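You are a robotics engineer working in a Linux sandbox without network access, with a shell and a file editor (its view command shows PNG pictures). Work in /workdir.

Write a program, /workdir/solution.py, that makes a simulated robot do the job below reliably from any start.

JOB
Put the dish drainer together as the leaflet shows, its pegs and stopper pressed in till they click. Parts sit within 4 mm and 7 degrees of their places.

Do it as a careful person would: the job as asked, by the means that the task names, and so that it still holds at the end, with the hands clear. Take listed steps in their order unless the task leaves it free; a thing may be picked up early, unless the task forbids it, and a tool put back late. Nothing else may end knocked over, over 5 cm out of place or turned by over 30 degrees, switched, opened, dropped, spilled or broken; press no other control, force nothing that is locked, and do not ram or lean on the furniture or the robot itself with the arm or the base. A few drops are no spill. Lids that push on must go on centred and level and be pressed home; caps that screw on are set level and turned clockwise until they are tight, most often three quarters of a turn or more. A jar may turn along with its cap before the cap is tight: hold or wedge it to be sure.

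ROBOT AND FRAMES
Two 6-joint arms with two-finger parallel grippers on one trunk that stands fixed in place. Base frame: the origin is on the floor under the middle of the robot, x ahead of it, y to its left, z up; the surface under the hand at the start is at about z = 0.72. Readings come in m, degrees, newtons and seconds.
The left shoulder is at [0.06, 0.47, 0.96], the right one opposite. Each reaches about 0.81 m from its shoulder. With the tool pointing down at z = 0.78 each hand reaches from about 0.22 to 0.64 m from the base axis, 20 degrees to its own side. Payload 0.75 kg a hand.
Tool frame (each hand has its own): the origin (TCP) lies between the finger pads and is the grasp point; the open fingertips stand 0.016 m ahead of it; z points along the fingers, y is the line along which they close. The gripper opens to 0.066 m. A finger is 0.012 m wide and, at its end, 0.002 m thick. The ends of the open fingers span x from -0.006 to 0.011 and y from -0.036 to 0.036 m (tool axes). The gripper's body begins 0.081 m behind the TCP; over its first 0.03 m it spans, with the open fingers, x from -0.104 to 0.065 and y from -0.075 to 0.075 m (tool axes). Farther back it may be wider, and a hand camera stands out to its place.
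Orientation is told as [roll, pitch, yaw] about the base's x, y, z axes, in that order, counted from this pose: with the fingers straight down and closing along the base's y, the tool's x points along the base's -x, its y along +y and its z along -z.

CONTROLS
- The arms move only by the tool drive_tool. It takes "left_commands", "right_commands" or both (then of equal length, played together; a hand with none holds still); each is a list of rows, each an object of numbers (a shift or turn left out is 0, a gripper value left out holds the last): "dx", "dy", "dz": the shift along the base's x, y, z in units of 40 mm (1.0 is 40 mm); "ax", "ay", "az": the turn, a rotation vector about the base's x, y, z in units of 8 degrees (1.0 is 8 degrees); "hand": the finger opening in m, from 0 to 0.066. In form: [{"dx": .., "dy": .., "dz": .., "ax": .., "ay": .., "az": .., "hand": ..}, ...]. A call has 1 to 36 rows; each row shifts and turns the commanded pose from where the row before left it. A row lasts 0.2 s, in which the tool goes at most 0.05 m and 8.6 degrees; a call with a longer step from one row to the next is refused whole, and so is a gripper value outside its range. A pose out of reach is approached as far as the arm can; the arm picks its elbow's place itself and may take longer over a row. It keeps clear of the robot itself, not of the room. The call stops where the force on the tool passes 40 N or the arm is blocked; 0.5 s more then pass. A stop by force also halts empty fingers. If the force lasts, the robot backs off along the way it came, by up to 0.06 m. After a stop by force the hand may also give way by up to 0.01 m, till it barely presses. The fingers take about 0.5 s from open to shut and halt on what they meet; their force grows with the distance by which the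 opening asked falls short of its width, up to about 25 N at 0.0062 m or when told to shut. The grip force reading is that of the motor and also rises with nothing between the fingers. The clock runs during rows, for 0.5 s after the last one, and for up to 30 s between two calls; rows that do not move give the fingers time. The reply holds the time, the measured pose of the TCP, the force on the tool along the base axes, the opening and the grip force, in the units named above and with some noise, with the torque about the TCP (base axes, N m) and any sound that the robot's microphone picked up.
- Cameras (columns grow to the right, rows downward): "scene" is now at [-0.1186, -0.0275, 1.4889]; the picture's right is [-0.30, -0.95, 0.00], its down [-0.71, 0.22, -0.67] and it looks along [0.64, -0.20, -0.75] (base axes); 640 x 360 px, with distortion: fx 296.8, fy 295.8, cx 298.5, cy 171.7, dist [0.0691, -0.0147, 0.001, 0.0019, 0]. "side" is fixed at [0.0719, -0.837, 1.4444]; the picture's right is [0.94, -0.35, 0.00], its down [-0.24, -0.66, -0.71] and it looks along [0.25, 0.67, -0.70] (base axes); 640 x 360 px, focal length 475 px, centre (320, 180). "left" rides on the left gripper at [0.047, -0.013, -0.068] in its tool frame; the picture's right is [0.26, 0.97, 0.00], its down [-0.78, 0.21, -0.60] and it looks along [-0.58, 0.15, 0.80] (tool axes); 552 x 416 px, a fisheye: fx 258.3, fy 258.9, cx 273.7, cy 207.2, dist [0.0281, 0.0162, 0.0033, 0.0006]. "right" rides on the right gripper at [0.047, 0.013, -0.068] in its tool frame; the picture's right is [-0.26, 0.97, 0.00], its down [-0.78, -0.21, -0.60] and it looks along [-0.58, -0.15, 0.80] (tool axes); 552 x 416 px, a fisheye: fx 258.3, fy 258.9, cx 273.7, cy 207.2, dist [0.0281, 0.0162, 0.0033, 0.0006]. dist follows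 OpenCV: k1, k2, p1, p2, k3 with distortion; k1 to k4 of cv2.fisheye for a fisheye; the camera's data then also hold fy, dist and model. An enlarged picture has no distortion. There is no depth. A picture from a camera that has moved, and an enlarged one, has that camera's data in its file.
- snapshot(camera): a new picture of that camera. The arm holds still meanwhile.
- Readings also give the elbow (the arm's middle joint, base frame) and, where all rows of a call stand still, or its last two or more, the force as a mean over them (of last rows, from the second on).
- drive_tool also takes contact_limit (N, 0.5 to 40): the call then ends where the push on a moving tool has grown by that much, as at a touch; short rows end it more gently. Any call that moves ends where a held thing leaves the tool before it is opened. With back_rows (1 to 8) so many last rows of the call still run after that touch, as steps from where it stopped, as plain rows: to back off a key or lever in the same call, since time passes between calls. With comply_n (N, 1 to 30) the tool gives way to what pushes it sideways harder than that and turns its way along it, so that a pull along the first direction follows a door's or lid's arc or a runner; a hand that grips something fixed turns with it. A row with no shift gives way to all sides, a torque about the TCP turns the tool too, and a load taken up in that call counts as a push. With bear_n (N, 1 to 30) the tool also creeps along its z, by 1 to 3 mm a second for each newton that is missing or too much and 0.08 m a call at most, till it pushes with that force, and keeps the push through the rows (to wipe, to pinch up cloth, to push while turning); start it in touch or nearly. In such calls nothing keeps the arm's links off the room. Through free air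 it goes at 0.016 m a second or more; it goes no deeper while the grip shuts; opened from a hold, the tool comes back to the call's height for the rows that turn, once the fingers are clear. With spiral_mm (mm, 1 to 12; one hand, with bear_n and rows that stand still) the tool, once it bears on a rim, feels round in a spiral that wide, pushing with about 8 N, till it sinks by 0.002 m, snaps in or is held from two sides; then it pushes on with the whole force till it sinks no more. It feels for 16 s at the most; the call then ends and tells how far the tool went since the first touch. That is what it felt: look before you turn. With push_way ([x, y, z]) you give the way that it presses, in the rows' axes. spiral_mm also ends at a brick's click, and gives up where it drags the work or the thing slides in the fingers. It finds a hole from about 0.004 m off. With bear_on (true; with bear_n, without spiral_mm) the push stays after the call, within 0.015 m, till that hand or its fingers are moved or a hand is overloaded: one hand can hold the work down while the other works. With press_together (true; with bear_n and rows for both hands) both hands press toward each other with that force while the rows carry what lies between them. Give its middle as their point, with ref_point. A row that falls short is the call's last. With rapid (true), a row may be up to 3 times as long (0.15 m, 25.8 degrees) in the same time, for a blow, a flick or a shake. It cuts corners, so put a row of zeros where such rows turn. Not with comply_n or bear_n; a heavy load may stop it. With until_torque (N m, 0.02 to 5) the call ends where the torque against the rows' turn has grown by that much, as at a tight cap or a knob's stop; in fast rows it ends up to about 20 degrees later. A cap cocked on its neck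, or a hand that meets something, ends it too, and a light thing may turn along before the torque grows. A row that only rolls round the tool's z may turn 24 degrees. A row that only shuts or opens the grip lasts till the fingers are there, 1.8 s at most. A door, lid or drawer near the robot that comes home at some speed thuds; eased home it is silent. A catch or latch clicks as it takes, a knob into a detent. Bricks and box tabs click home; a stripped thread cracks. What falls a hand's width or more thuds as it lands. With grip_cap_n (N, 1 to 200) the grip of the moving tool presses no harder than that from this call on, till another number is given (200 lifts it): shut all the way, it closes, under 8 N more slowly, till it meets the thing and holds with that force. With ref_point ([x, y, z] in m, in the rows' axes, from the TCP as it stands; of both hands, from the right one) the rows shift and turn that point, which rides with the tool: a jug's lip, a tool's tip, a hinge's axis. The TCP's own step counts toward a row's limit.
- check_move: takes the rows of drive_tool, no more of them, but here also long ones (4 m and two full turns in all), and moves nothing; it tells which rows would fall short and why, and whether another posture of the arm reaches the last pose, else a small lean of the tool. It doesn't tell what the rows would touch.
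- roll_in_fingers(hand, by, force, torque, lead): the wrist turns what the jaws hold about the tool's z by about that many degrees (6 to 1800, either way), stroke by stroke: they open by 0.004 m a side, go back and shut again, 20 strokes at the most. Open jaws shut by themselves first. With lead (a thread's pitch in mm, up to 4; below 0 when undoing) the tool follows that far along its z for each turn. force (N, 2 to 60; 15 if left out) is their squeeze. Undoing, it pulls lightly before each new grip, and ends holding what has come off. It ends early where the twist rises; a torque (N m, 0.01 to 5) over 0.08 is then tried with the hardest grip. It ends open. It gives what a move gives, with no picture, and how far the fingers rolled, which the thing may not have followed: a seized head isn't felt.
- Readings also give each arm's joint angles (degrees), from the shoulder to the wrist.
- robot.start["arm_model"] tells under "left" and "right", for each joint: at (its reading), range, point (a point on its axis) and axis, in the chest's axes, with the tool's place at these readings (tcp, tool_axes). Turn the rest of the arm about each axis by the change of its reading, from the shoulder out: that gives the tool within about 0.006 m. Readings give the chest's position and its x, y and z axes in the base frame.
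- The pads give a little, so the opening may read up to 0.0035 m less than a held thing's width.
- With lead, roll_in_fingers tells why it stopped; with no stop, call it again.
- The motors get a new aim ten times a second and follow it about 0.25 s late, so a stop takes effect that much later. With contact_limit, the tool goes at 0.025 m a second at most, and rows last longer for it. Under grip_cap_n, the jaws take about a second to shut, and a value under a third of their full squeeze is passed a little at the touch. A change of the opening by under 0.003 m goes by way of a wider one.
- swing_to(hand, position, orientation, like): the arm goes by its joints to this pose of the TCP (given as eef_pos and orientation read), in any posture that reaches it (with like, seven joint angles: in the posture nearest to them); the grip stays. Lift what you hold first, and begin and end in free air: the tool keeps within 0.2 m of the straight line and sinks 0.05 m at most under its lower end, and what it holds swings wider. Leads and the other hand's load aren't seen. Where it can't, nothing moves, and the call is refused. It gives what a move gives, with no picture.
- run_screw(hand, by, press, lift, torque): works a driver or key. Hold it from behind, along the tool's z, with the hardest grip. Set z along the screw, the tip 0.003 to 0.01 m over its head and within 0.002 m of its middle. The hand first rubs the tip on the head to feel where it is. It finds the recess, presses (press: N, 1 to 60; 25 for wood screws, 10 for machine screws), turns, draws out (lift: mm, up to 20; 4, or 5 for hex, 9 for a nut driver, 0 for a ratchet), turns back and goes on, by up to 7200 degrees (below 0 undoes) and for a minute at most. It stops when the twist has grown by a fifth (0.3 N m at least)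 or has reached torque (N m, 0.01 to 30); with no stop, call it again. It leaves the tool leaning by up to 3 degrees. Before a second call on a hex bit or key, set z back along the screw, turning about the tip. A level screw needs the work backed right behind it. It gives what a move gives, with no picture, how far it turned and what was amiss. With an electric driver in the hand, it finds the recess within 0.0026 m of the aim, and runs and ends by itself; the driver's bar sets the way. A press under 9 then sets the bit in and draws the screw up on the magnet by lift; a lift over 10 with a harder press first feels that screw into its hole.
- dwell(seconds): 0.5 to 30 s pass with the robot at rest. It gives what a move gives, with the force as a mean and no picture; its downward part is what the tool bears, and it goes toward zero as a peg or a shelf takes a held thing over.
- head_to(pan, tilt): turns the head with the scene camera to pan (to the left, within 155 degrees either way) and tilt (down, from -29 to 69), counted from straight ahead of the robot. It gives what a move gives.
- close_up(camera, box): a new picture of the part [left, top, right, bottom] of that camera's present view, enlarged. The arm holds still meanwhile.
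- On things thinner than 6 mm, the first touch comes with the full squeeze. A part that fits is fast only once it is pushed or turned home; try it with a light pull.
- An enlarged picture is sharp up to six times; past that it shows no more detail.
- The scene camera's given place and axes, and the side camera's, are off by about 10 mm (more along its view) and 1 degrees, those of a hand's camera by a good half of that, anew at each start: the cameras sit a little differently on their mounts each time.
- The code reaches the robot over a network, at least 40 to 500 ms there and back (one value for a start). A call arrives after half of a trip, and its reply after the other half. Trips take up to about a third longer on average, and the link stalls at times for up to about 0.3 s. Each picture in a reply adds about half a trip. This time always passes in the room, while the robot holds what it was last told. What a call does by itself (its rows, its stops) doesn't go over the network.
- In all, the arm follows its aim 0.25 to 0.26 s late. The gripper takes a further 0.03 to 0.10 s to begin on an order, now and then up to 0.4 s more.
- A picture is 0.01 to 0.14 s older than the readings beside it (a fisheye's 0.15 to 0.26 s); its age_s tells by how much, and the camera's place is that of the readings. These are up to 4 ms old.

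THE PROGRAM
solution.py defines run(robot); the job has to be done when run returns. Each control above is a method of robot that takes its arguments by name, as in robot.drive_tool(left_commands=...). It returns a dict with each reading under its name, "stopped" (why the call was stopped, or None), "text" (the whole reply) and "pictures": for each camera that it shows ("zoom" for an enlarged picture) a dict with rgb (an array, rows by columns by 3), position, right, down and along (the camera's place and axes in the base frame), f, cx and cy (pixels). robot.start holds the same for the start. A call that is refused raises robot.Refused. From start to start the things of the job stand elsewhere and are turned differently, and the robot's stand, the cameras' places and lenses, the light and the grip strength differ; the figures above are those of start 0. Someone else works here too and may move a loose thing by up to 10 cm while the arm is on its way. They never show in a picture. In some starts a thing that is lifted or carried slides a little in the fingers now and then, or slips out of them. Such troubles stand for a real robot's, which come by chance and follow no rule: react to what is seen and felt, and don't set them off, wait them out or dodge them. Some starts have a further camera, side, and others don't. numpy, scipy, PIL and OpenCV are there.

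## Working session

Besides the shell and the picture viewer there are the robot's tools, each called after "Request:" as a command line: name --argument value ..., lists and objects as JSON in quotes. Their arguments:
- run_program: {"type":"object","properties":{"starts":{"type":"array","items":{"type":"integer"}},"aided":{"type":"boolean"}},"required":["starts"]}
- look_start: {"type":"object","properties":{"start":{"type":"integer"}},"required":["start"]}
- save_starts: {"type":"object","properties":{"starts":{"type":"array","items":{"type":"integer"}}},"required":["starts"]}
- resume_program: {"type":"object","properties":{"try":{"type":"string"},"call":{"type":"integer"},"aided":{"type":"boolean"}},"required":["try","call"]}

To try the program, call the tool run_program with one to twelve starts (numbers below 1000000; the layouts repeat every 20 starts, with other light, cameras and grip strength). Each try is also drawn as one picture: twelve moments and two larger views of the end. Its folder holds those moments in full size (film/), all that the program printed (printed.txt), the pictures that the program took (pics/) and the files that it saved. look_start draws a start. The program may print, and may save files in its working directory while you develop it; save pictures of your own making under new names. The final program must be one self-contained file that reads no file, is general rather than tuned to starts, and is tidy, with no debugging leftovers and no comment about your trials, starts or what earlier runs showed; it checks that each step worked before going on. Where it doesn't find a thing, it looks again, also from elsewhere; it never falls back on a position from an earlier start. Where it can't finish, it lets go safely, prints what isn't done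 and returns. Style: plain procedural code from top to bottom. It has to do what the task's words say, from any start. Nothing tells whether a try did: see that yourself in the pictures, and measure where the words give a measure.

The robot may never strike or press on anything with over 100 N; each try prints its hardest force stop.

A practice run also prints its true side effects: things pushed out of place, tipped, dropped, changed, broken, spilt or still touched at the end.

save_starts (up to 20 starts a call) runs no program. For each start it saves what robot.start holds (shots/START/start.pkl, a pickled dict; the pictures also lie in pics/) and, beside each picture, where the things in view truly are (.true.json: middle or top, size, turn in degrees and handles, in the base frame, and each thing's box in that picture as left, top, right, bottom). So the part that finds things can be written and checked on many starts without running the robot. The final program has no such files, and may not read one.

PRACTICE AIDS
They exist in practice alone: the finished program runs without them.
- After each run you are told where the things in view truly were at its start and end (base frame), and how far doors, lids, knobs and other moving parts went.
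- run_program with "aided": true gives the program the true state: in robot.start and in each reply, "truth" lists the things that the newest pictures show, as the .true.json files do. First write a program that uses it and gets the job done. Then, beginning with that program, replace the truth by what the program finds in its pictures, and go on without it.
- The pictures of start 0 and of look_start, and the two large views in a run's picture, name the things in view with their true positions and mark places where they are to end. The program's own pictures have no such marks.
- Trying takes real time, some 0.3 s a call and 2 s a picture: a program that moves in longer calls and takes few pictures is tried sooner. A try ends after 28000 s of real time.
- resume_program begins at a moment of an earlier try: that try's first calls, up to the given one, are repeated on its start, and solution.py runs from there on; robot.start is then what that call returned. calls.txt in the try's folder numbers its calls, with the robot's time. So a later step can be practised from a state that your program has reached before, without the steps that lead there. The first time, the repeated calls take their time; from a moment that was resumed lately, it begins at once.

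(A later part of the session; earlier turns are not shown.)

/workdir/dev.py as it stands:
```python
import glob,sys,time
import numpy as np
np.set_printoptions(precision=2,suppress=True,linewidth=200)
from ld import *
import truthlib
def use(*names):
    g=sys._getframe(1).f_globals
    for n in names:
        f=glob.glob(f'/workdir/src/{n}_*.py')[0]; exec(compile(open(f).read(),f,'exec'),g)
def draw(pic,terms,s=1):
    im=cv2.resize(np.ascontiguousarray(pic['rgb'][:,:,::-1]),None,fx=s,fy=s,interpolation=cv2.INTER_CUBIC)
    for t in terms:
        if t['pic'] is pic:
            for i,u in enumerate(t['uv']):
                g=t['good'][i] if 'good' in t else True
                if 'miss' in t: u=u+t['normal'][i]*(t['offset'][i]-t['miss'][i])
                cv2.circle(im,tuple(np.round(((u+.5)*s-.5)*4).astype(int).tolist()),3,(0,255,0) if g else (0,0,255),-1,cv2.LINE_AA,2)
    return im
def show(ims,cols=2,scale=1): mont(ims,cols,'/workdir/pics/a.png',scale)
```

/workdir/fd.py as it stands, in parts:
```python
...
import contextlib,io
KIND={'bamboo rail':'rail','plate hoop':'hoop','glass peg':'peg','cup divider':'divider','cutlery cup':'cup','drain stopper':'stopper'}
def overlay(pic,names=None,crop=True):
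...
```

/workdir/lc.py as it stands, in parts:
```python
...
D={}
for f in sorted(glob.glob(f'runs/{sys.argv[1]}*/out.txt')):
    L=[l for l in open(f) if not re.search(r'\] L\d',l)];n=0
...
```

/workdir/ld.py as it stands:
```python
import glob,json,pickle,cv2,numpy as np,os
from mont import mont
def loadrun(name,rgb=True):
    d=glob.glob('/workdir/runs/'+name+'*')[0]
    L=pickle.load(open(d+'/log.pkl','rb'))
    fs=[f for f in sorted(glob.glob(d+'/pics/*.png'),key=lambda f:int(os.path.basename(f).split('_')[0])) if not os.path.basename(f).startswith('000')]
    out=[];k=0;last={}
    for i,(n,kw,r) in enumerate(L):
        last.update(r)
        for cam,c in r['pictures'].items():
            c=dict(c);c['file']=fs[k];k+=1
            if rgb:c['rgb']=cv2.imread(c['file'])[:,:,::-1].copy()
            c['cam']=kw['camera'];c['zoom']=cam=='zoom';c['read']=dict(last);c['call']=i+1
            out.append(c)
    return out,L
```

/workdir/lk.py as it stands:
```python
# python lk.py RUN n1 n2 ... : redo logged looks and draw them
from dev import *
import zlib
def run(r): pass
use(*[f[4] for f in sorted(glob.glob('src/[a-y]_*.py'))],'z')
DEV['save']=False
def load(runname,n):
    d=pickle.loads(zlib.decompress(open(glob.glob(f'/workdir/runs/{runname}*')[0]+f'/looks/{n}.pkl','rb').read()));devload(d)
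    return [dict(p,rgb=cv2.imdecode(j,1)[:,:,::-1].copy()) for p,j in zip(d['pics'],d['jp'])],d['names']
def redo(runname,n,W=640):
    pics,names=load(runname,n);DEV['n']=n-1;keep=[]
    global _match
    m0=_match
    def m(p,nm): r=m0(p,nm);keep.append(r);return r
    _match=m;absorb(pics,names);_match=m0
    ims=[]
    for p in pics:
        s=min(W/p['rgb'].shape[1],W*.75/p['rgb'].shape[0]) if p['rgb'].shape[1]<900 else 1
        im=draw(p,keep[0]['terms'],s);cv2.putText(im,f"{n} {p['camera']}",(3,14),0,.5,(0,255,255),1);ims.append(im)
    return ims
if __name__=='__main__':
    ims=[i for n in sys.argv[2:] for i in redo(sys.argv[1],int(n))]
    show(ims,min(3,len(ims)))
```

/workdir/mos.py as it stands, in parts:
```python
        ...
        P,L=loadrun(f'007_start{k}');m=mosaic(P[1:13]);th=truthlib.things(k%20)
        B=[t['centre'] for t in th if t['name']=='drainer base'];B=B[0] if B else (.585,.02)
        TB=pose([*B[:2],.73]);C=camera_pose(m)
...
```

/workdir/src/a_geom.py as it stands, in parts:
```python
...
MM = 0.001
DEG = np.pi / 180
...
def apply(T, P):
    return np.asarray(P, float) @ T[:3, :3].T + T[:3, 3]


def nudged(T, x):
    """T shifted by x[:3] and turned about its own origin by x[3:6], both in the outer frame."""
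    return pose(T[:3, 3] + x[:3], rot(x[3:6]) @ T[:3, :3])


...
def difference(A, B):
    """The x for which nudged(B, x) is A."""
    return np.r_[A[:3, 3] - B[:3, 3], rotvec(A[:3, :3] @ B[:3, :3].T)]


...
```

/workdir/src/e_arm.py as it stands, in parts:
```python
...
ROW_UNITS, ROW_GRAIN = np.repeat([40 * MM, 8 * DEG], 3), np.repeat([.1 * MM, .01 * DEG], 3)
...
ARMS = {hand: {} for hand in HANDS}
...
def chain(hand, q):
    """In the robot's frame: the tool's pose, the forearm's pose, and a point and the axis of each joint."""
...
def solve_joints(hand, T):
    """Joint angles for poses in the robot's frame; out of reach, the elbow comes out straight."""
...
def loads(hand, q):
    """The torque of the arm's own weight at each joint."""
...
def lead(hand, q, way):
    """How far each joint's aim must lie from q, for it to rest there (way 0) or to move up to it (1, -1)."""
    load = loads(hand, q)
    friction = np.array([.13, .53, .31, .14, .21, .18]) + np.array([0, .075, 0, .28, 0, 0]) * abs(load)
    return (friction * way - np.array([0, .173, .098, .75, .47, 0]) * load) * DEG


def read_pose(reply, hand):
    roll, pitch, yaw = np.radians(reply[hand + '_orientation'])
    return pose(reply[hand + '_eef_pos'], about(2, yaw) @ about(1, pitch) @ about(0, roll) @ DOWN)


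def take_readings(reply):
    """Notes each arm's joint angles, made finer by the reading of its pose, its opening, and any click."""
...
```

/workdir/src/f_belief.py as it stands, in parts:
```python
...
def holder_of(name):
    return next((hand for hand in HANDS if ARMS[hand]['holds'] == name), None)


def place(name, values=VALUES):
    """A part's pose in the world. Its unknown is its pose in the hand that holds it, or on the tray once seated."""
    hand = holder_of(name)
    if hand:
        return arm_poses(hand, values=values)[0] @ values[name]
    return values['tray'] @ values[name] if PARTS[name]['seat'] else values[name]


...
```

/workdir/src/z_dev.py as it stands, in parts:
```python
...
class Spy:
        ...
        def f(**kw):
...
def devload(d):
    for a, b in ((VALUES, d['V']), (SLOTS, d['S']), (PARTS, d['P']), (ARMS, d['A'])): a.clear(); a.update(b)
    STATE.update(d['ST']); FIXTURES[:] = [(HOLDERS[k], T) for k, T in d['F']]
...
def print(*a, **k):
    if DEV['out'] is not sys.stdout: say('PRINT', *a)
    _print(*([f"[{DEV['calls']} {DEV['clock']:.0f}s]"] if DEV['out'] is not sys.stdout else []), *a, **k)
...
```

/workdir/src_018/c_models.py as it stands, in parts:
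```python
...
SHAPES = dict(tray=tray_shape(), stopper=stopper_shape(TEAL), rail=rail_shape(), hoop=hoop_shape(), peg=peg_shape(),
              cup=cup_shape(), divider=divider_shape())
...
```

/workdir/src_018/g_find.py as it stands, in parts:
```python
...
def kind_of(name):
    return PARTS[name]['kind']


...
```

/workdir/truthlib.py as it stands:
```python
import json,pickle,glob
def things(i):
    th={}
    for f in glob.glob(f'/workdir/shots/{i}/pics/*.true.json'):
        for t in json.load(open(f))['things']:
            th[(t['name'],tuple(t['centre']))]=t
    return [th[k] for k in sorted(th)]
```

```bash
cd /workdir && cat > tv.py <<'EOF'
# python tv.py RUN [limit mm]: belief (before each look) against truth, in the tray's first frame
from lk import *
import lk,re
G=vars(lk)
KIND={'rail':'bamboo rail','hoop':'plate hoop','peg':'glass peg','divider':'cup divider','cup':'cutlery cup','stopper':'drain stopper','tray':'drainer base'}
lim=float(sys.argv[2]) if len(sys.argv)>2 else 5
for d in sorted(glob.glob(f'runs/{sys.argv[1]}*')):
    ns=sorted(int(os.path.basename(f)[:-4]) for f in glob.glob(d+'/looks/[0-9]*.pkl'));B=None;out=[];last=None
    for n in ns:
        D=pickle.loads(zlib.decompress(open(f'{d}/looks/{n}.pkl','rb').read()));devload(D);tr=D['truth'] or []
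        if B is None:
            t=[t for t in tr if t['name']=='drainer base']
            if not t: continue
            B=np.r_[t[0]['centre'][:2],.73]
        for name in D['names']:
            if 'finger' in name or name=='tray': continue
            c=apply(place(name),SHAPES[kind_of(name)]['middle'])+B
            e=[(np.array(t['centre'])-c)/MM for t in tr if t['name']==KIND[kind_of(name)]]
            if not e: continue
            e=min(e,key=np.linalg.norm)
            if np.linalg.norm(e)>lim and (holder_of(name) or name==D['names'][-1]):
                if last and last[0]==name and np.linalg.norm(last[1]-e)<5 and n-last[2]<4: out[-1]=re.sub(r'(-\d+)?:',f'-{n}:',out[-1],1)
                else: out.append(f"L{n}:{name.replace(' ','')}{'*' if holder_of(name) else ''}({e[0]:.0f},{e[1]:.0f},{e[2]:.0f})")
                last=name,e,n
    G['_print'](d[-3:],*out,flush=True)
EOF
python tv.py 023 9
```

```text
240 L38-41:rail1(62,36,-1) L43-47:rail1(5,35,-2) L48-53:rail1*(0,-34,-2) L54-75:rail1*(-0,34,1) L76-87:rail1*(-1,-34,-0) L88-91:rail1*(2,33,-1) L99:rail1(1,33,-1) L108:rail1(1,34,-1) L116:rail1(1,34,-1) L125:rail1(1,34,-1)
241 L18:stopper1(-5,4,7) L25-28:stopper1(42,-224,-11) L29:stopper1(-87,-475,-17) L63-66:rail2(26,-96,-1) L67-72:rail2(-6,-68,0) L73-74:rail2*(2,-70,1) L75-76:rail2*(1,-69,9) L77-80:rail2*(-0,-68,1) L81-82:rail2*(1,-68,8) L83-89:rail2*(69,8,-3)
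242 L21:stopper1(210,-190,-15) L25:stopper1(210,-190,-15) L29:stopper1(210,-190,-15) L125:stopper1(-7,3,6) L138:stopper1(-7,3,6)
243 L25-27:rail1(6,2,-8)
247
248
249 L131-134:cup1(-31,-66,-2) L135:cup1(-9,-185,-5)
250 L23:stopper1*(-1,-10,4)
252 L97-99:hoop1*(2,-16,5) L166-169:cup1(13,5,-1) L172-173:cup1(-13,-1,4) L174-175:cup1(194,-175,-15)
254
256 L29-32:cup1(58,23,-1)
259 L77-80:rail2(-28,-0,-8) L81-83:rail2(-101,-1,0) L92:rail2(-8,-13,-9)/workdir/tv.py:22: DeprecationWarning: 'count' is passed as positional argument
  if last and last[0]==name and np.linalg.norm(last[1]-e)<5 and n-last[2]<4: out[-1]=re.sub(r'(-\d+)?:',f'-{n}:',out[-1],1)
```

```bash
cd /workdir && f() { sed -n "$2" runs/023_start$1/out.txt | cut -c1-${3:-200}; }; n=$(grep -n 'PICK left rail' runs/023_start259/out.txt | sed -n 1p | cut -d: -f1); f 259 "$n,$((n+56))p" 170
```

```text
[64 161s] PICK left rail 2 cost 1.1 [ 0.  15.  12.5] z [ 0.01  0.01 -1.  ] at [-193.71  260.59   -1.79] axis [-0.01 -0.01  1.  ]
[68 174s] L28 l:rail2=172/219 s:rail2=178/179 odd 1.4 l2.5mm/0.38  0.2s
[70 178s] L29 l:rail2=194/219 odd 0.7 l0.6mm/0.19  0.1s
[71 181s] peck [ 0.47 -0.08 -5.36]
[72 181s] L30 l:rail2=196/216 odd 0.5 l0.1mm/0.08  0.1s
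[73 185s] peck [ 4.01 -3.75 -6.31]
[74 185s] L31 l:rail2=201/219 odd 0.5 l0.1mm/0.07  0.1s
[75 189s] peck [ 7.09 -6.34 -9.36]
[76 189s] L32 l:rail2=200/220 odd 0.5 l0.2mm/0.04  0.1s
[77 192s] peck [ 10.21  -9.16 -11.6 ]
[78 192s] L33 l:rail2=201/220 odd 1.5 l0.8mm/0.23  0.1s
[78 192s] PRINT Trouble: the left hand does not get to the rail 2
[78 192s] RECOVER
[79 194s] fingers left 40 -> 40.2
[81 203s] SWING left [-12.27  14.4    4.61  -2.81   2.9    0.52] True
[83 211s] ===== ('rail', 0)
[84 211s] L34 s:cup1=287/350 odd 0.2   0.1s
[85 211s] L35 s:rail1=320/346 odd 0.2   0.1s
[86 211s] L36 s:rail2=20/350 odd 0.0  rail 2:AMISS 0.2s
[86 211s] L37 s:rail2=299/304 odd 1.7   0.1s
[86 211s] PICK left rail 1 cost 1.5 [ 0.   30.   13.21] z [ 0.04 -0.16 -0.99] at [-178.06 -195.65    0.42] axis [ 0.01 -0.    1.  ]
[89 222s] L38 l:rail1=300/304 s:rail1=130/153 odd 1.7 l5.0mm/0.31  0.2s
[91 226s] L39 l:rail1=297/309 odd 1.6 l0.7mm/0.55  0.1s
[92 230s] peck [-2.3   0.04 -3.62]
[93 230s] L40 l:rail1=219/301 odd 0.8 l0.6mm/0.08  0.2s
[94 235s] peck [-2.88 -0.05 -6.31]
[95 235s] L41 l:rail1=221/303 odd 0.3 l0.2mm/0.05  0.1s
[96 239s] peck [-2.33  0.19 -8.61]
[97 239s] L42 l:rail1=217/307 odd 0.6 l0.2mm/0.02  0.2s
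[98 243s] peck [ -2.7    0.26 -10.75]
[99 243s] L43 l:rail1=220/307 odd 0.7 l0.2mm/0.03  0.2s
[100 246s] fingers left 0 -> 23.1
[102 249s] L44 l:rail1=234/262 odd 0.8 l0.2mm/0.03  0.1s
[102 249s] held 
[102 249s] ===== ('rail', 0)
[102 249s] INSERT left rail 1 z [-0.03 -0.18 -0.98] q [-44.  33. 103. -14.  39.  56.]
[107 263s] L45 l:tray=170/186 l:rail1=249/261 s:tray=309/350 s:rail1=264/266 r:tray=237/350 r:rail1=296/299 odd 2.0 l0.3mm/0.52 r1.8mm/0.81  1.0s
[107 263s] held [-0.9  0.2 28.9 -2.7  0.2 28.9] tilt [-0.3  0. ]
[107 263s] slant [ 0.19 -0.45  1.  ]
[108 269s] peck [ 0.3 -0.8 18.   0.8 -0.8 17.6] tilt [-0.1 -0.1]
[111 269s] L46 l:tray=148/171 l:rail1=235/261 s:tray=287/350 s:rail1=264/264 r:tray=228/340 r:rail1=296/299 odd 1.2 l0.2mm/0.03 r0.3mm/0.05  0.4s
[111 269s] held [-0.6 -1.  17.9 -0.5 -1.  17.8] tilt [-0.1 -0. ]
[112 276s] PECK [-0.2  1.8  8.1 -0.6  1.8  8.6] tilt [0.  0.1]
[113 281s] PECK [-0.1  1.8  8.  -1.3  1.8  8.7] tilt [-0.2  0.2]
[114 284s] peck [ 0.5 -1.1 15.4  0.5 -1.1 15.1] tilt [ 0.1 -0.1]
[117 284s] L47 l:tray=129/166 l:rail1=229/261 s:tray=262/350 s:rail1=264/264 r:tray=227/339 r:rail1=296/300 odd 1.0 l0.2mm/0.03 r0.2mm/0.03  0.6s
[117 284s] held [-0.7 -1.3 15.9 -1.1 -1.3 15.6] tilt [ 0.  -0.1]
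[118 291s] PECK [0.7 2.8 6.6 1.  2.8 7. ] tilt [-0.2  0.1]
[119 294s] push 1.0 [0.6 2.7 6.8 1.1 2.7 7. ] tilt [-0.2  0. ] [-1.9, 4.6, 2.6]
[120 296s] push 3.0 [0.7 4.3 7.9 1.  4.3 6.1] tilt [-0.1 -0.5] [-1.4, 4.8, 2.5]
[124 297s] L48 l:tray=104/143 l:rail1=192/215 s:tray=241/350 s:rail1=189/208 r:tray=247/350 r:rail1=208/225 odd 1.9 l0.5mm/0.03 r0.1mm/0.03  0.5s
[124 297s] held [-0.6  6.8 11.8 -0.6  7.1  0. ] tilt [ 0.9 -3.1]
[125 304s] PECK [-1.1  1.6  7.8 -1.3  1.6  8.1] tilt [-0.1  0.1]
[126 308s] peck [ 0.1 -1.1 14.7 -0.6 -1.1 13.7] tilt [ 0.1 -0.3]
[129 308s] L49 l:tray=131/172 l:rail1=221/257 s:tray=256/350 s:rail1=256/256 r:tray=236/340 r:rail1=298/300 odd 1.2 l0.6mm/0.07 r0.2mm/0.03  0.5s
[129 308s] held [-0.5 -2.2 15.3 -1.4 -2.2 14.5] tilt [-0.5 -0.2]
[130 315s] PECK [-0.4  0.9  7.7 -1.3  0.9  8.5] tilt [-0.3  0.2]
```

```bash
cd /workdir && ls runs/023_start259; sed -n '71,73p;92,94p' runs/023_start259/calls.txt | cut -c1-300; python - <<'EOF'
import pickle,zlib
L=pickle.loads(zlib.decompress(open('runs/023_start259/log.pkl','rb').read()))
C=[x for x in L if x[0] not in('look','follow')]
print(C[70][2].keys())
for i in (69,70,72,74,76,90,91,93,95,97):
    r=C[i][2];print(i+1,C[i][0],r['left_eef_pos'],r['left_orientation'],r['left_contact_force'],r['left_joint angles'],r['left_elbow'],{k:v for k,v in r.items() if not k.startswith(('left','right','chest','head')) and k not in('truth',)})
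EOF
```

```text
calls.txt
film
film.png
log.pkl
looks
out.txt
pics
printed.txt
solution.py
71 181.3 s drive_tool
72 181.7 s snapshot
73 185.0 s drive_tool
92 230.3 s drive_tool
93 230.7 s snapshot
94 234.7 s drive_tool
dict_keys(['stopped', 'clock', 'left_eef_pos', 'left_orientation', 'left_contact_force', 'left_torque', 'left_gripper_width', 'left_finger_force', 'left_joint angles', 'left_elbow', 'left hand out of reach, approached as far as the arm can', 'right_eef_pos', 'right_orientation', 'right_contact_force', 'right_torque', 'right_gripper_width', 'right_finger_force', 'right_joint angles', 'right_elbow', "left joints allow a turn about the tool's z of", 'chest position', 'chest axes', 'head pan, tilt', 'truth'])Traceback (most recent call last):
  File "<stdin>", line 6, in <module>
KeyError: 'left_eef_pos'
```

```bash
cd /workdir && cat > keys.py <<'EOF'
import pickle,zlib,glob,sys
std={'stopped','clock','chest position','chest axes','head pan, tilt','truth','heard'}|{h+'_'+k for h in('left','right') for k in('eef_pos','orientation','contact_force','torque','gripper_width','finger_force','joint angles','elbow')}
for d in sorted(glob.glob(f'runs/{sys.argv[1]}*')):
    L=pickle.loads(zlib.decompress(open(d+'/log.pkl','rb').read()))
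    C=[x for x in L if x[0] not in('look','follow')];last=None
    for i,(n,kw,r) in enumerate(C):
        if n!='drive_tool': continue
        ex={k:v for k,v in r.items() if k not in std and 'allow a turn' not in k and 'mean' not in k}
        h=list(kw)[0].split('_')[0]
        if ex: print(d[-3:],i+1,r[h+'_eef_pos'],r[h+'_orientation'],str(ex)[:int(sys.argv[2])])
EOF
python keys.py 023 260 | head -40; python keys.py 023 260 | wc -l
```

```text
241 41 [0.3024, -0.3469, 0.7533] [23.7, 11.0, 14.9] {'stops so far': '1, the hardest at 48 N', 'stopped in row 13 (right hand)': 'the force on the tool passed its limit at 48 N (the readings are from after the stop); the commanded pose is now the measured one'}
241 42 [0.3024, -0.3468, 0.7534] [23.7, 11.1, 14.8] {'stops so far': '1, the hardest at 48 N'}
241 43 [0.3093, -0.3544, 0.7797] [24.2, 11.3, 15.1] {'stops so far': '1, the hardest at 48 N'}
241 44 [0.3346, -0.5858, 1.04] [4.3, -0.7, 0.4] {'stops so far': '1, the hardest at 48 N'}
241 63 [0.3515, -0.5717, 0.7768] [4.2, 4.4, -32.4] {'stops so far': '1, the hardest at 48 N'}
241 66 [0.3375, -0.5797, 0.7521] [2.4, 2.0, -32.6] {'stops so far': '1, the hardest at 48 N'}
241 68 [0.3407, -0.5801, 0.7359] [2.2, 0.4, -32.8] {'stops so far': '1, the hardest at 48 N'}
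241 70 [0.3349, -0.5785, 0.7357] [1.9, 1.1, -33.3] {'stops so far': '2, the hardest at 48 N', 'stopped in row 12 (right hand)': 'the force on the tool passed its limit at 40 N (the readings are from after the stop); the commanded pose is now the measured one'}
241 71 [0.3349, -0.5785, 0.7358] [1.9, 1.1, -33.3] {'stops so far': '2, the hardest at 48 N'}
241 72 [0.3356, -0.577, 0.7663] [2.3, 1.4, -33.2] {'stops so far': '2, the hardest at 48 N'}
241 73 [0.3377, -0.5905, 1.0454] [3.6, -1.4, 1.2] {'stops so far': '2, the hardest at 48 N'}
241 79 [0.335, -0.5858, 0.7725] [-1.6, 5.4, -77.6] {'stops so far': '2, the hardest at 48 N'}
241 82 [0.3283, -0.5853, 0.7511] [-1.8, 4.5, -77.6] {'stops so far': '2, the hardest at 48 N'}
241 84 [0.3281, -0.5872, 0.7407] [-1.1, 3.8, -77.2] {'stops so far': '3, the hardest at 48 N', 'stopped in row 10 (right hand)': 'the force on the tool passed its limit at 42 N (the readings are from after the stop); the commanded pose is now the measured one'}
241 85 [0.3279, -0.5869, 0.7407] [-1.1, 3.9, -77.2] {'stops so far': '3, the hardest at 48 N'}
241 86 [0.3282, -0.5863, 0.7713] [-1.4, 4.5, -77.1] {'stops so far': '3, the hardest at 48 N'}
241 87 [0.3385, -0.5934, 1.0448] [3.5, -1.1, 0.9] {'stops so far': '3, the hardest at 48 N'}
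241 93 [0.3387, -0.5765, 0.7723] [5.9, 0.4, 12.5] {'stops so far': '3, the hardest at 48 N'}
241 96 [0.3352, -0.5749, 0.7525] [5.6, 0.0, 12.2] {'stops so far': '3, the hardest at 48 N'}
241 98 [0.3375, -0.5717, 0.7387] [4.8, -0.7, 12.7] {'stops so far': '4, the hardest at 48 N', 'stopped in row 11 (right hand)': 'the force on the tool passed its limit at 40 N (the readings are from after the stop); the commanded pose is now the measured one'}
241 99 [0.3351, -0.5714, 0.7387] [5.1, -0.2, 12.8] {'stops so far': '4, the hardest at 48 N'}
241 100 [0.3348, -0.5727, 0.7706] [5.7, -0.2, 12.8] {'stops so far': '4, the hardest at 48 N'}
241 101 [0.3382, -0.5904, 1.0456] [4.5, -1.4, 1.1] {'stops so far': '4, the hardest at 48 N'}
241 107 [0.3247, 0.1559, 0.8039] [-0.6, 2.2, -90.0] {'stops so far': '4, the hardest at 48 N'}
241 110 [0.3216, 0.1549, 0.7818] [-0.6, 1.7, -90.1] {'stops so far': '4, the hardest at 48 N'}
241 112 [0.3223, 0.1545, 0.7588] [-0.7, 1.8, -90.4] {'stops so far': '4, the hardest at 48 N'}
241 114 [0.3225, 0.1547, 0.7588] [-0.7, 1.8, -90.3] {'stops so far': '4, the hardest at 48 N'}
241 115 [0.3227, 0.1548, 0.7844] [-0.3, 1.7, -90.2] {'stops so far': '4, the hardest at 48 N'}
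241 117 [0.5653, -0.2035, 0.9119] [-65.4, 32.1, -178.7] {'stops so far': '4, the hardest at 48 N'}
241 118 [0.4077, 0.0592, 0.7934] [-2.6, 2.6, -92.8] {'stops so far': '4, the hardest at 48 N'}
241 122 [0.4093, 0.0579, 0.7765] [-1.9, 2.0, -93.0] {'stops so far': '4, the hardest at 48 N'}
241 126 [0.4086, 0.0603, 0.7695] [-1.3, 1.9, -93.2] {'stops so far': '4, the hardest at 48 N'}
241 127 [0.4087, 0.0602, 0.766] [-1.6, 2.0, -93.2] {'stops so far': '4, the hardest at 48 N'}
241 128 [0.4089, 0.0601, 0.7645] [-1.6, 2.0, -93.2] {'stops so far': '4, the hardest at 48 N'}
241 129 [0.409, 0.0601, 0.7645] [-1.6, 2.1, -93.2] {'stops so far': '4, the hardest at 48 N'}
241 130 [0.409, 0.0601, 0.7644] [-1.6, 2.0, -93.2] {'stops so far': '4, the hardest at 48 N'}
241 134 [0.4089, 0.0601, 0.7644] [-1.6, 2.0, -93.2] {'stops so far': '4, the hardest at 48 N'}
241 135 [0.4095, 0.0604, 0.812] [-1.3, 2.0, -93.2] {'stops so far': '4, the hardest at 48 N'}
241 142 [0.3203, -0.0624, 0.7995] [-0.5, -18.2, -95.3] {'stops so far': '4, the hardest at 48 N'}
241 145 [0.3556, -0.0994, 0.7838] [0.9, -18.7, -98.2] {'stops so far': '4, the hardest at 48 N'}
483Traceback (most recent call last):
  File "/workdir/keys.py", line 10, in <module>
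    if ex: print(d[-3:],i+1,r[h+'_eef_pos'],r[h+'_orientation'],str(ex)[:int(sys.argv[2])])
           ~~~~~^^^^^^^^^^^^^^^^^^^^^^^^^^^^^^^^^^^^^^^^^^^^^^^^^^^^^^^^^^^^^^^^^^^^^^^^^^^
BrokenPipeError: [Errno 32] Broken pipe
```

```bash
cd /workdir && sed -i "s/std={'stopped'/std={'stops so far','stopped'/; s/ and 'mean' not in k}/ and 'mean' not in k and 'stopped in' not in k}/" keys.py && python keys.py 023 260 | sed 's/hand out of reach, approached as far as the arm can/OOR/' > /tmp/k.txt; wc -l /tmp/k.txt; head -30 /tmp/k.txt | cut -c1-260; python keys.py 018 260 | sed 's/hand out of reach, approached as far as the arm can/OOR/' > /tmp/k18.txt; wc -l /tmp/k18.txt;  cut -d' ' -f1 /tmp/k18.txt | uniq -c | tr '\n' ' '
```

```text
15 /tmp/k.txt
252 579 [0.7508, -0.2269, 0.8138] [1.2, 47.2, -140.1] {'right OOR': 'row 10 (row 10: joint 2 at its end (1 is at the shoulder); short by 0.006 m and 0.0 degrees)'}
259 71 [0.2391, 0.3127, 0.7652] [0.3, 0.0, -89.6] {'left OOR': "row 10 (row 10: the arm would meet the robot's body; short by 0.003 m and 0.0 degrees)"}
259 73 [0.2355, 0.3161, 0.7635] [-0.4, 1.0, -89.7] {'left OOR': "row 10 (row 10: the arm would meet the robot's body; short by 0.003 m and 0.0 degrees)"}
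259 75 [0.2351, 0.3168, 0.7642] [-1.0, 1.4, -89.5] {'left OOR': "row 10 (row 10: the arm would meet the robot's body; short by 0.004 m and 0.0 degrees)"}
259 77 [0.2345, 0.3177, 0.7639] [-1.8, 2.0, -89.2] {'left OOR': "row 9 (row 9: the arm would meet the robot's body; short by 0.003 m and 0.0 degrees)"}
259 194 [0.2376, 0.3216, 0.7652] [-0.2, -0.4, 90.7] {'left OOR': "row 10 (row 10: the arm would meet the robot's body; short by 0.003 m and 0.0 degrees)"}
259 196 [0.2344, 0.3243, 0.7648] [0.4, -0.9, 91.1] {'left OOR': "row 10 (row 10: the arm would meet the robot's body; short by 0.004 m and 0.0 degrees)"}
259 198 [0.2335, 0.3262, 0.7637] [0.9, -1.6, 91.1] {'left OOR': "row 10 (row 10: the arm would meet the robot's body; short by 0.006 m and 1.0 degrees)"}
259 200 [0.2328, 0.3272, 0.764] [1.8, -2.0, 91.1] {'left OOR': "row 10 (row 10: the arm would meet the robot's body; short by 0.006 m and 1.0 degrees)"}
259 214 [0.2349, 0.3311, 0.7641] [-0.4, 0.0, -89.4] {'left OOR': "row 10 (row 10: the arm would meet the robot's body; short by 0.003 m and 0.0 degrees)"}
259 216 [0.2308, 0.334, 0.7637] [-1.3, 0.6, -89.4] {'left OOR': "row 10 (row 10: the arm would meet the robot's body; short by 0.003 m and 0.0 degrees)"}
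259 218 [0.2297, 0.3347, 0.7633] [-2.0, 0.9, -89.5] {'left OOR': "row 10 (row 10: the arm would meet the robot's body; short by 0.003 m and 0.0 degrees)"}
259 220 [0.2283, 0.335, 0.7621] [-2.6, 1.5, -89.6] {'left OOR': "row 10 (row 10: the arm would meet the robot's body; short by 0.005 m and 1.0 degrees)"}
259 223 [0.2194, 0.3405, 0.7694] [-4.6, 3.1, -90.1] {'left OOR': "row 1 (row 1: the arm would meet the robot's body; short by 0.005 m and 1.0 degrees)"}
259 224 [0.2208, 0.3393, 0.7686] [-4.2, 2.7, -90.0] {'left OOR': "row 1 (row 1: the arm would meet the robot's body; short by 0.01 m and 1.0 degrees)"}
137 /tmp/k18.txt
      6 229     130 230       1 236 
```

```bash
cd /workdir && cat > rd.py <<'EOF'
# python rd.py RUN hand from to : readings and book-kept aim
from dev import *
import zlib
def run(r): pass
use(*[f[4] for f in sorted(glob.glob('src/[a-y]_*.py'))])
np.set_printoptions(precision=1,suppress=True,linewidth=200)
L=pickle.loads(zlib.decompress(open(glob.glob(f'runs/{sys.argv[1]}*')[0]+'/log.pkl','rb').read()));h=sys.argv[2]
C=[x for x in L if x[0] not in('look','follow')];aim=None
for i,(n,kw,r) in enumerate(C):
    if n=='swing_to' and kw['hand']==h: aim=read_pose({h+'_eef_pos':kw['position'],h+'_orientation':kw['orientation']},h)
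    elif n=='drive_tool' and h+'_commands' in kw:
        for row in kw[h+'_commands']: aim=nudged(aim,np.array([row.get(a,0) for a in('dx','dy','dz','ax','ay','az')])*ROW_UNITS)
    else: continue
    take_readings(r);q=ARMS[h]['q'];a=solve_joints(h,aim)
    if int(sys.argv[3])<=i+1<=int(sys.argv[4]): print(i+1,n[:5],np.array(r[h+'_eef_pos'])*1000,r[h+'_orientation'],'q',(q/DEG).round(0),'F',r[h+'_contact_force'],'q-aim',((q+lead(h,q,0)-a)/DEG).round(1),difference(chain(h,q+lead(h,q,0))[0],aim)[:3]/MM)
EOF
python rd.py 023_start259 left 64 126
```

```text
65 drive [237.9 309.6 807.9] [-0.2, 0.4, -87.9] q [-42.   3. 143.   0.  34.  45.] F [5.4, -4.9, -3.8] q-aim [-0.1  0.9 -0.4  0.3  0.2 -1.1] [-0.2  0.3 -2.8]
66 drive [237.1 310.8 807.7] [-0.1, 0.5, -90.4] q [-42.   3. 144.   1.  34.  48.] F [-0.6, 0.6, -1.9] q-aim [-0.1  0.1 -0.1  0.1  0.   0.2] [-0.  -0.1 -0.4]
69 drive [238.8 313.2 781.9] [0.1, 0.6, -89.8] q [-42.   8. 145.   1.  28.  47.] F [2.8, 0.5, -2.8] q-aim [ 0.  -0.   0.   0.2  0.2 -0.1] [-0.2  0.8  0. ]
71 drive [239.1 312.7 765.2] [0.3, 0.0, -89.6] q [-41.  12. 145.   1.  23.  48.] F [1.5, -1.4, 4.4] q-aim [ 0.2 -1.4  0.1 -0.4  1.1  0.3] [-0.   0.4  5.4]
73 drive [235.5 316.1 763.5] [-0.4, 1.0, -89.7] q [-42.  12. 145.   1.  23.  47.] F [0.5, -0.3, 5.5] q-aim [-0.1 -1.7  0.4  0.4  2.4 -0.4] [-3.9  4.   6.2]
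75 drive [235.1 316.8 764.2] [-1.0, 1.4, -89.5] q [-42.  12. 145.   1.  25.  47.] F [0.0, -1.3, 4.3] q-aim [ 0.1 -2.5  0.6  0.2  3.7 -0.3] [-6.6  7.1  9.2]
77 drive [234.5 317.7 763.9] [-1.8, 2.0, -89.2] q [-41.  13. 144.   1.  26.  47.] F [1.3, -1.8, 4.9] q-aim [ 0.3 -3.1  0.8 -0.   5.1 -0.3] [-9.5 10.2 11.4]
79 drive [233.7 318.4 763. ] [-1.9, 2.1, -89.2] q [-41.  13. 144.   1.  26.  47.] F [-0.6, 0.3, 4.7] q-aim [ 0.3 -2.9  0.9 -0.   5.  -0.3] [-10.3  10.9  10.5]
80 drive [222.7 329.6 802.1] [-4.5, 4.8, -89.0] q [-41.   4. 144.   1.  38.  47.] F [2.3, -1.6, -1.8] q-aim [ 0.2 -2.   0.8  0.3  5.  -0.5] [-12.5  13.2   7. ]
81 drive [ 325.4  619.  1045.1] [-3.3, 2.8, 0.5] q [ 30.  -8. 102.  -1.  90.  30.] F [0.3, 0.9, -1.1] q-aim [ 4.1  1.7 -2.6 -1.   4.8  3.6] [-12.5  14.3   4.6]
82 swing [ 339.2  606.4 1037. ] [-1.2, 0.7, 0.0] q [ 26.  -8. 104.  -1.  86.  27.] F [8.6, 5.0, 2.7] q-aim [ 0.4  1.1 -0.5 -0.3  0.4  0.5] [ 1.5  1.8 -3.4]
87 drive [250.6 -90.  804.5] [-0.9, -9.5, -71.0] q [-71.  52.  56.  -1.  62.   1.] F [-3.3, 9.1, -1.3] q-aim [ 0.1 -0.1 -0.3  0.   0.4 -0. ] [0.8 0.3 2. ]
90 drive [247.7 -95.2 786. ] [-1.1, -10.2, -71.0] q [-71.  54.  56.  -1.  60.   0.] F [1.1, -3.5, -0.3] q-aim [ 0.  -0.1 -0.2 -0.1 -0.1  0.1] [ 0.7 -1.4  2.3]
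92 drive [248.  -99.  765.5] [-0.4, -10.4, -71.3] q [-72.  57.  54.  -0.  58.  -0.] F [-1.5, 3.1, 0.8] q-aim [ 0.  -0.2 -0.4 -0.1  0.3  0.2] [ 0.6 -1.5  4.1]
94 drive [248.  -98.8 766. ] [-0.5, -10.8, -71.2] q [-72.  57.  55.  -1.  57.  -0.] F [1.9, -5.9, 1.0] q-aim [ 0.  -0.7  0.1 -0.2  0.   0.2] [ 0.5 -1.6  6.8]
96 drive [247.7 -97.2 765.7] [-0.5, -10.5, -71.1] q [-72.  57.  56.  -0.  57.  -0.] F [-2.6, 9.5, 1.4] q-aim [ 0.1 -1.   0.2 -0.1  0.4  0.1] [ 0.5 -0.6  8.9]
98 drive [247.9 -97.6 765.4] [-0.5, -10.5, -71.3] q [-72.  57.  55.  -1.  57.   0.] F [-0.6, 2.5, 1.1] q-aim [ 0.1 -1.2  0.2 -0.2  0.6  0.3] [ 0.6 -0.5 11.2]
100 drive [247.9 -97.6 765.7] [-0.5, -10.5, -71.2] q [-72.  57.  55.  -1.  57.   0.] F [-0.3, 1.7, -0.4] q-aim [ 0.1 -1.2  0.2 -0.3  0.6  0.3] [ 0.6 -0.5 11.5]
101 drive [247.4 -96.  792.7] [-0.6, -10.0, -71.2] q [-71.  54.  55.  -1.  61.   0.] F [0.5, -2.0, -1.3] q-aim [ 0.  -0.3  0.1 -0.   0.7  0. ] [-0.7  2.   1.9]
104 drive [355.8 139.8 798.2] [-1.8, -10.6, -89.4] q [-44.  29. 103. -13.  43.  55.] F [-1.5, 0.5, -1.3] q-aim [-0.  -0.7 -0.   0.1  0.9 -0. ] [-1.   0.5  5.1]
108 drive [356.6 138.5 787.6] [-2.0, -10.6, -88.8] q [-44.  30. 103. -13.  42.  54.] F [0.1, 1.2, -2.1] q-aim [-0.  -0.8  0.1  0.4  0.7 -0.5] [-0.4  1.   5.4]
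112 drive [355.5 141.3 778.1] [-2.0, -10.8, -89.1] q [-44.  31. 104. -14.  40.  56.] F [0.4, 0.2, 3.0] q-aim [ 0.1 -0.9 -0.1  0.1  1.  -0. ] [0.6 0.1 7. ]
113 drive [355.2 141.3 778.1] [-1.8, -10.9, -89.3] q [-44.  31. 104. -14.  40.  56.] F [3.3, -3.1, 1.9] q-aim [ 0.  -1.   0.1  0.2  0.6  0.1] [0.2 0.1 6.9]
114 drive [356.5 138.3 785.2] [-2.0, -10.6, -88.9] q [-44.  31. 103. -14.  41.  55.] F [-0.1, 0.4, -0.7] q-aim [ 0.1 -0.7  0.1  0.2  0.7 -0.2] [-0.3  1.1  5. ]
118 drive [356.6 142.3 776.7] [-1.7, -10.9, -88.8] q [-44.  31. 104. -14.  39.  56.] F [3.7, -2.1, -1.6] q-aim [ 0.2 -0.9  0.1  0.3  0.5 -0.2] [1.5 1.3 6.3]
119 drive [356.6 142.2 776.8] [-1.7, -10.8, -88.8] q [-44.  31. 104. -14.  39.  55.] F [-1.9, 4.6, 2.6] q-aim [ 0.4 -2.   0.7  0.1  0.1  0.1] [ 2.8  1.8 12.2]
120 drive [356.7 143.5 777.2] [-1.9, -10.3, -88.8] q [-44.  31. 103. -13.  40.  55.] F [-1.4, 4.8, 2.5] q-aim [ 0.4 -2.   0.4  0.2  0.3 -0.4] [ 4.1  0.9 13.3]
121 drive [356.8 144.7 777.4] [-2.1, -10.1, -88.7] q [-44.  31. 103. -13.  40.  55.] F [4.2, -2.6, -6.2] q-aim [ 0.2 -0.  -0.   0.   0.3  0. ] [0.1 1.2 0.1]
125 drive [354.4 140.8 778.5] [-1.0, -13.2, -89.0] q [-44.  30. 106. -17.  37.  59.] F [3.1, -2.0, 1.3] q-aim [-0.  -1.1  0.1  0.4  0.8 -0.5] [-0.4  0.1  7.4]
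126 drive [355.6 137.8 785. ] [-1.3, -12.9, -89.1] q [-44.  30. 105. -16.  38.  58.] F [-2.7, 2.3, -2.4] q-aim [-0.  -0.7  0.1  0.5  0.9 -0.4] [-1.1  1.3  4.8]
```

```bash
cd /workdir && sed -n "/('cup', 0)/,\$p" runs/023_start252/out.txt | cut -c1-170 | head -50; python rd.py 023_start252 right 570 590; grep -h 'PICK.*cup' runs/018_start232/out.txt runs/016_start112/out.txt | cut -c1-170
```

```text
[568 1062s] ===== ('cup', 0)
[569 1062s] L162  odd 0.0  cup 1:HIDDEN 0.1s
[569 1062s] PICK right cup 1 cost 11.9 [48.5  0.  82. ] z [ 0.57  0.52 -0.63] at [ 183.19 -303.39   -8.55] axis [-0.01 -0.    1.  ]
[572 1072s] L163 r:cup1=258/350 s:cup1=197/279 odd 1.5 r2.1mm/0.39  0.4s
[574 1075s] L164 r:cup1=123/350 odd 4.1 r0.4mm/0.05 cup 1:AMISS 0.2s
[574 1075s] L165 r:cup1=260/345 odd 2.4 r2.4mm/0.32  0.2s
[575 1079s] peck [11.66  3.56 -7.19]
[576 1079s] L166 r:cup1=87/324 odd 6.2 r0.8mm/0.19 cup 1:AMISS 0.2s
[576 1079s] L167 r:cup1=282/337 odd 5.4 r3.8mm/0.56  0.2s
[577 1083s] peck [14.32  3.1  -7.74]
[578 1083s] L168 r:cup1=65/281 odd 0.6 r1.5mm/0.25 cup 1:AMISS 0.2s
[578 1083s] L169 r:cup1=238/337 odd 5.2 r3.8mm/0.50  0.1s
[579 1086s] peck [ 10.75   3.05 -13.91]
[580 1086s] L170 r:cup1=151/338 odd 6.1 r1.9mm/0.31 cup 1:AMISS 0.2s
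[580 1086s] L171 r:cup1=285/339 odd 3.1 r2.0mm/0.35  0.2s
[580 1086s] PRINT Trouble: the right arm cannot reach there
[580 1086s] RECOVER
[581 1087s] fingers right 17 -> 16.8
[584 1104s] SWING right [ -7.97  -2.31 -12.04  -0.43  -1.25  -0.42] True
[585 1105s] ===== ('cup', 0)
[586 1105s] L172 s:cup1=98/350 odd 0.5  cup 1:AMISS 0.2s
[586 1105s] L173 s:cup1=257/350 odd 3.2   0.1s
[586 1105s] PRINT Trouble: no hand can take a cup
[586 1105s] RECOVER
[587 1106s] fingers left 66 -> 66.0
[589 1110s] fingers right 66 -> 66.1
[590 1113s] ===== ('cup', 0)
[591 1113s] L174 s:cup1=86/305 odd 1.6  cup 1:AMISS 0.2s
[603 1113s] survey 2
[603 1113s] surveyed; missing []
[603 1113s] PRINT Trouble: no hand can take a cup
[603 1113s] RECOVER
[604 1133s] fingers left 66 -> 66.0
[606 1137s] fingers right 66 -> 66.1
[609 1144s] ===== ('cup', 0)
[610 1144s] L175 s:cup1=83/305 odd 1.6  cup 1:AMISS 0.2s
[622 1144s] survey 3
[622 1144s] surveyed; missing []
[622 1144s] PRINT Trouble: no hand can take a cup
[622 1144s] RECOVER
[623 1162s] fingers left 66 -> 66.0
[625 1166s] fingers right 66 -> 66.1
[626 1169s] PRINT GAVE UP ('cup', 0)
[626 1169s] CHECK
[627 1169s] L176 s:rail1=180/203 s:rail2=148/179 s:hoop2=173/214 odd 0.5   0.2s
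[628 1169s] L177 s:rail1=176/203 s:rail2=150/179 s:hoop1=154/186 odd 0.4   0.2s
[629 1169s] L178 s:rail1=180/202 s:rail2=153/174 s:hoop4=140/154 odd 3.0   0.1s
[630 1169s] L179 s:rail1=179/203 s:rail2=151/174 s:hoop5=160/200 odd 1.5   0.1s
[631 1169s] L180 s:rail1=178/203 s:rail2=150/174 s:hoop3=172/215 odd 0.4   0.2s
[632 1169s] L181 s:rail1=186/204 s:rail2=152/174 s:hoop6=128/152 odd 0.5   0.2s
570 drive [ 694.  -266.4  830.8] [-0.1, 47.2, -133.6] q [ 10.  52.  64.  51.  34. 108.] F [-3.0, 0.0, -0.2] q-aim [ 0.1 -0.1 -0.  -0.5 -0.1  0.6] [ 0.1 -0.1  0.3]
573 drive [ 707.1 -253.3  818.6] [0.7, 47.8, -132.7] q [ 11.  56.  58.  50.  34. 110.] F [-1.6, -0.9, 0.1] q-aim [-0.1 -0.7  0.6  0.8 -0.1 -0.9] [-0.5 -0.1  4.7]
575 drive [ 730.9 -239.9  814.5] [1.5, 48.4, -134.8] q [ 13.  62.  47.  43.  34. 120.] F [3.2, 0.2, 2.0] q-aim [-0.2 -1.  -0.2  0.2 -0.  -0.2] [ 3.6 -1.4 13.6]
577 drive [ 744.6 -229.7  813.7] [2.9, 48.2, -137.2] q [ 14.  66.  40.  34.  33. 131.] F [3.6, 0.8, 2.0] q-aim [-0.1 -1.1 -0.2  0.3 -0.3 -0.5] [ 4.2 -0.3 16. ]
579 drive [ 750.8 -226.9  813.8] [1.2, 47.2, -140.1] q [ 15.  69.  32.  29.  37. 139.] F [-19.4, -4.8, 8.5] q-aim [-0.3 -4.8  7.   2.3 -3.2 -3.1] [-1.2 -4.1 16.9]
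581 drive [ 750.9 -226.7  813.8] [1.3, 47.2, -140.1] q [ 15.  69.  32.  29.  37. 139.] F [-16.9, -4.7, 9.1] q-aim [-0.3 -4.7  6.9  2.2 -3.2 -3.1] [-1.1 -4.  16.9]
582 drive [ 722.6 -240.3  823. ] [0.2, 46.7, -140.2] q [ 14.  58.  52.  38.  31. 128.] F [4.6, 1.0, -0.5] q-aim [ 0.1 -0.8  3.6  2.3 -1.4 -2.6] [ -8.4  -0.3 -12.2]
584 drive [ 315.  -606.2 1038.2] [-1.6, 2.2, 0.0] q [-26. -12. 108.  -2.  86. -26.] F [5.8, -3.2, 3.8] q-aim [-1.2 -1.8  4.1  0.1 -3.6 -0.6] [ -7.7  -2.4 -12.3]
585 swing [ 319.8 -603.8 1050.7] [-1.4, 2.9, 0.5] q [-26. -11. 104.  -3.  89. -26.] F [-7.9, 2.9, -5.1] q-aim [-0.3 -0.9  0.8  0.  -0.4 -0.4] [-3.2  0.1  0.4]
589 drive [ 321.3 -604.  1052.3] [-1.4, 2.8, 0.6] q [-25. -11. 104.  -3.  89. -26.] F [-6.2, 1.8, -3.6] q-aim [-0.2 -0.7  0.3  0.  -0.2 -0.3] [-1.7 -0.1  2. ]
590 drive [ 320.6 -603.4 1082.5] [-1.3, 3.1, 0.4] q [-25. -11.  98.  -3.  95. -26.] F [-1.7, 2.4, -5.2] q-aim [ 0.   0.1  0.1  0.   0.1 -0.1] [-0.2  0.4 -1.3]grep: runs/016_start112/out.txt: No such file or directory
```

```bash
cd /workdir && grep  'PICK\|PUTDOWN\|DRAW\|SEATED\|INSERT' runs/023_start254/out.txt | cut -c1-170 | head -14;  grep  'PICK\|PUTDOWN\|DRAW\|SEATED\|INSERT' runs/023_start252/out.txt | cut -c1-170 | head -14; sed -n '/DRAW/,/SEATED/p' runs/023_start254/out.txt | cut -c1-200; grep -h 'PICK.*stopper' runs/018_start222/out.txt runs/016_start102/out.txt | cut -c1-170
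```

```text
[33 76s] PICK right stopper 1 cost 0.3 [ 0.  0. 19.] z [ 0.08  0.05 -1.  ] at [ -85.79 -341.14   -3.82] axis [ 0.02 -0.02  1.  ]
[43 93s] INSERT right stopper 1 z [ 0.1   0.05 -0.99] q [36. 50. 68. -0. 54. 24.]
[58 130s] SEATED stopper 1 [0. 0. 0.] tilt [0. 0.] tray [0. 0.] 0.0
[61 130s] PICK left rail 2 cost 2.6 [ 0.   30.   13.93] z [ 0.02 -0.34 -0.94] at [-165.01  135.01   -0.74] axis [-0.  0.  1.]
[72 153s] INSERT left rail 2 z [-0.01 -0.33 -0.94] q [-39.  63.  46. -18.  62.  58.]
[94 183s] DRAW left [0.61 0.17]
[104 197s] SEATED rail 2 [-2.5 -0.7  0.5 -0.8 -0.7  0.6] tilt [-0.3  0. ] tray [-29.5   6.1] 1.6
[106 197s] PICK right rail 1 cost 7.8 [ 0.   60.   14.64] z [ 0.14  0.51 -0.85] at [-226.94 -242.86   -7.71] axis [ 0.04 -0.02  1.  ]
[119 222s] PUTDOWN right [-174.95  -32.08    1.  ] [0. 0. 1.]
[130 244s] PICK left rail 1 cost 6.1 [ 0.   45.   14.64] z [ 0.14 -0.5  -0.86] at [-175.82  -30.89   -0.06] axis [ 0.02 -0.    1.  ]
[140 263s] PUTDOWN left [ 49.18 488.58  -9.  ] [0. 0. 1.]
[153 323s] PICK left rail 1 cost 6.1 [ 0.   45.   14.64] z [ 0.4   0.34 -0.85] at [ 47.89 488.61 -11.73] axis [-0.01 -0.    1.  ]
[167 344s] PUTDOWN left [-186.41  240.68    1.  ] [0. 0. 1.]
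[178 368s] PICK left rail 1 cost 6.5 [ 0.   45.   14.64] z [ 0.16 -0.5  -0.85] at [-186.84  239.79   -1.18] axis [-0.01 -0.    1.  ]
[33 74s] PICK right stopper 1 cost 2.3 [ 0.  0. 24.] z [ 0.49  0.47 -0.73] at [ 112.54 -401.23   -5.35] axis [-0.04 -0.72  0.7 ]
[45 94s] INSERT right stopper 1 z [ 0.45  0.24 -0.86] q [ 42.  46.  81. -19.  28.  24.]
[61 132s] SEATED stopper 1 [0. 0. 0.] tilt [0. 0.] tray [0. 0.] 0.0
[64 132s] PICK left rail 1 cost 1.5 [ 0.   15.   13.21] z [ 0.04  0.18 -0.98] at [-201.23  118.22   -1.89] axis [-0.02 -0.    1.  ]
[76 161s] INSERT left rail 1 z [-0.01 -0.17 -0.99] q [ -37.   59.   50.  -13.   65. -124.]
[100 199s] DRAW left [ 0.27 -0.21]
[110 212s] SEATED rail 1 [-1.8  0.1  0.9 -2.   0.1  1.5] tilt [1.4 0.2] tray [-30.3   4.4] 1.7
[112 212s] PICK right rail 2 cost 10.1 [ 0.   15.   13.21] z [-0.03 -0.17 -0.99] at [-189.36 -288.15    0.07] axis [-0.01 -0.    1.  ]
[122 235s] PUTDOWN right [-190.39   34.46    1.  ] [0. 0. 1.]
[134 264s] PICK left rail 2 cost 4.5 [ 0.   45.   14.64] z [ 0.   -0.5  -0.87] at [-192.42   34.25   -0.49] axis [-0.01 -0.    1.  ]
[145 288s] INSERT left rail 2 z [ 0.01 -0.49 -0.87] q [-25.  63.  47. -35.  61.  76.]
[166 320s] SEATED rail 2 [-0.1  0.7  0.6 -0.5  0.6  0.3] tilt [ 0.  -0.1] tray [-30.3   4.2] 1.6
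[167 320s] PICK left hoop 6 cost 1.3 [12.  0. 95.] z [-0.32 -0.34 -0.89] at [-45.11 280.79  -0.09] axis [ 0.   -0.01  1.  ]
[177 339s] INSERT left hoop 6 z [ 0.34 -0.31 -0.89] q [-46.  56.  46.  -1.  51. -54.]
[94 183s] DRAW left [0.61 0.17]
[99 190s] L35 l:tray=100/191 l:rail2=268/288 s:tray=238/350 s:rail2=218/261 r:tray=114/256 r:rail2=187/252 odd 2.9 l0.9mm/0.18 r0.1mm/0.07  1.1s
[99 190s] held [-3.3 -0.9  1.9 -1.  -0.8  5.3] tilt [-0.6  0.9]
[100 194s] fingers left 40 -> 40.3
[104 197s] L36 l:tray=169/350 l:rail2=207/223 s:tray=225/350 s:rail2=225/306 r:tray=127/350 r:rail2=219/227 odd 3.9 l1.1mm/0.26 r0.2mm/0.02  0.5s
[104 197s] SEATED rail 2 [-2.5 -0.7  0.5 -0.8 -0.7  0.6] tilt [-0.3  0. ] tray [-29.5   6.1] 1.6
[48 84s] PICK right stopper 1 cost 20.5 [ 0.  0. 22.] z [ 0.56 -0.51 -0.66] at [ 131.01 -307.13   -4.32] axis [0.75 0.03 0.66]
[74 192s] PICK right stopper 1 cost 0.4 [ 0.  0. 19.] z [ 0.46  0.37 -0.81] at [ -92.18 -473.07   -3.8 ] axis [-0.61 -0.42  0.67]grep: runs/016_start102/out.txt: No such file or directory
```

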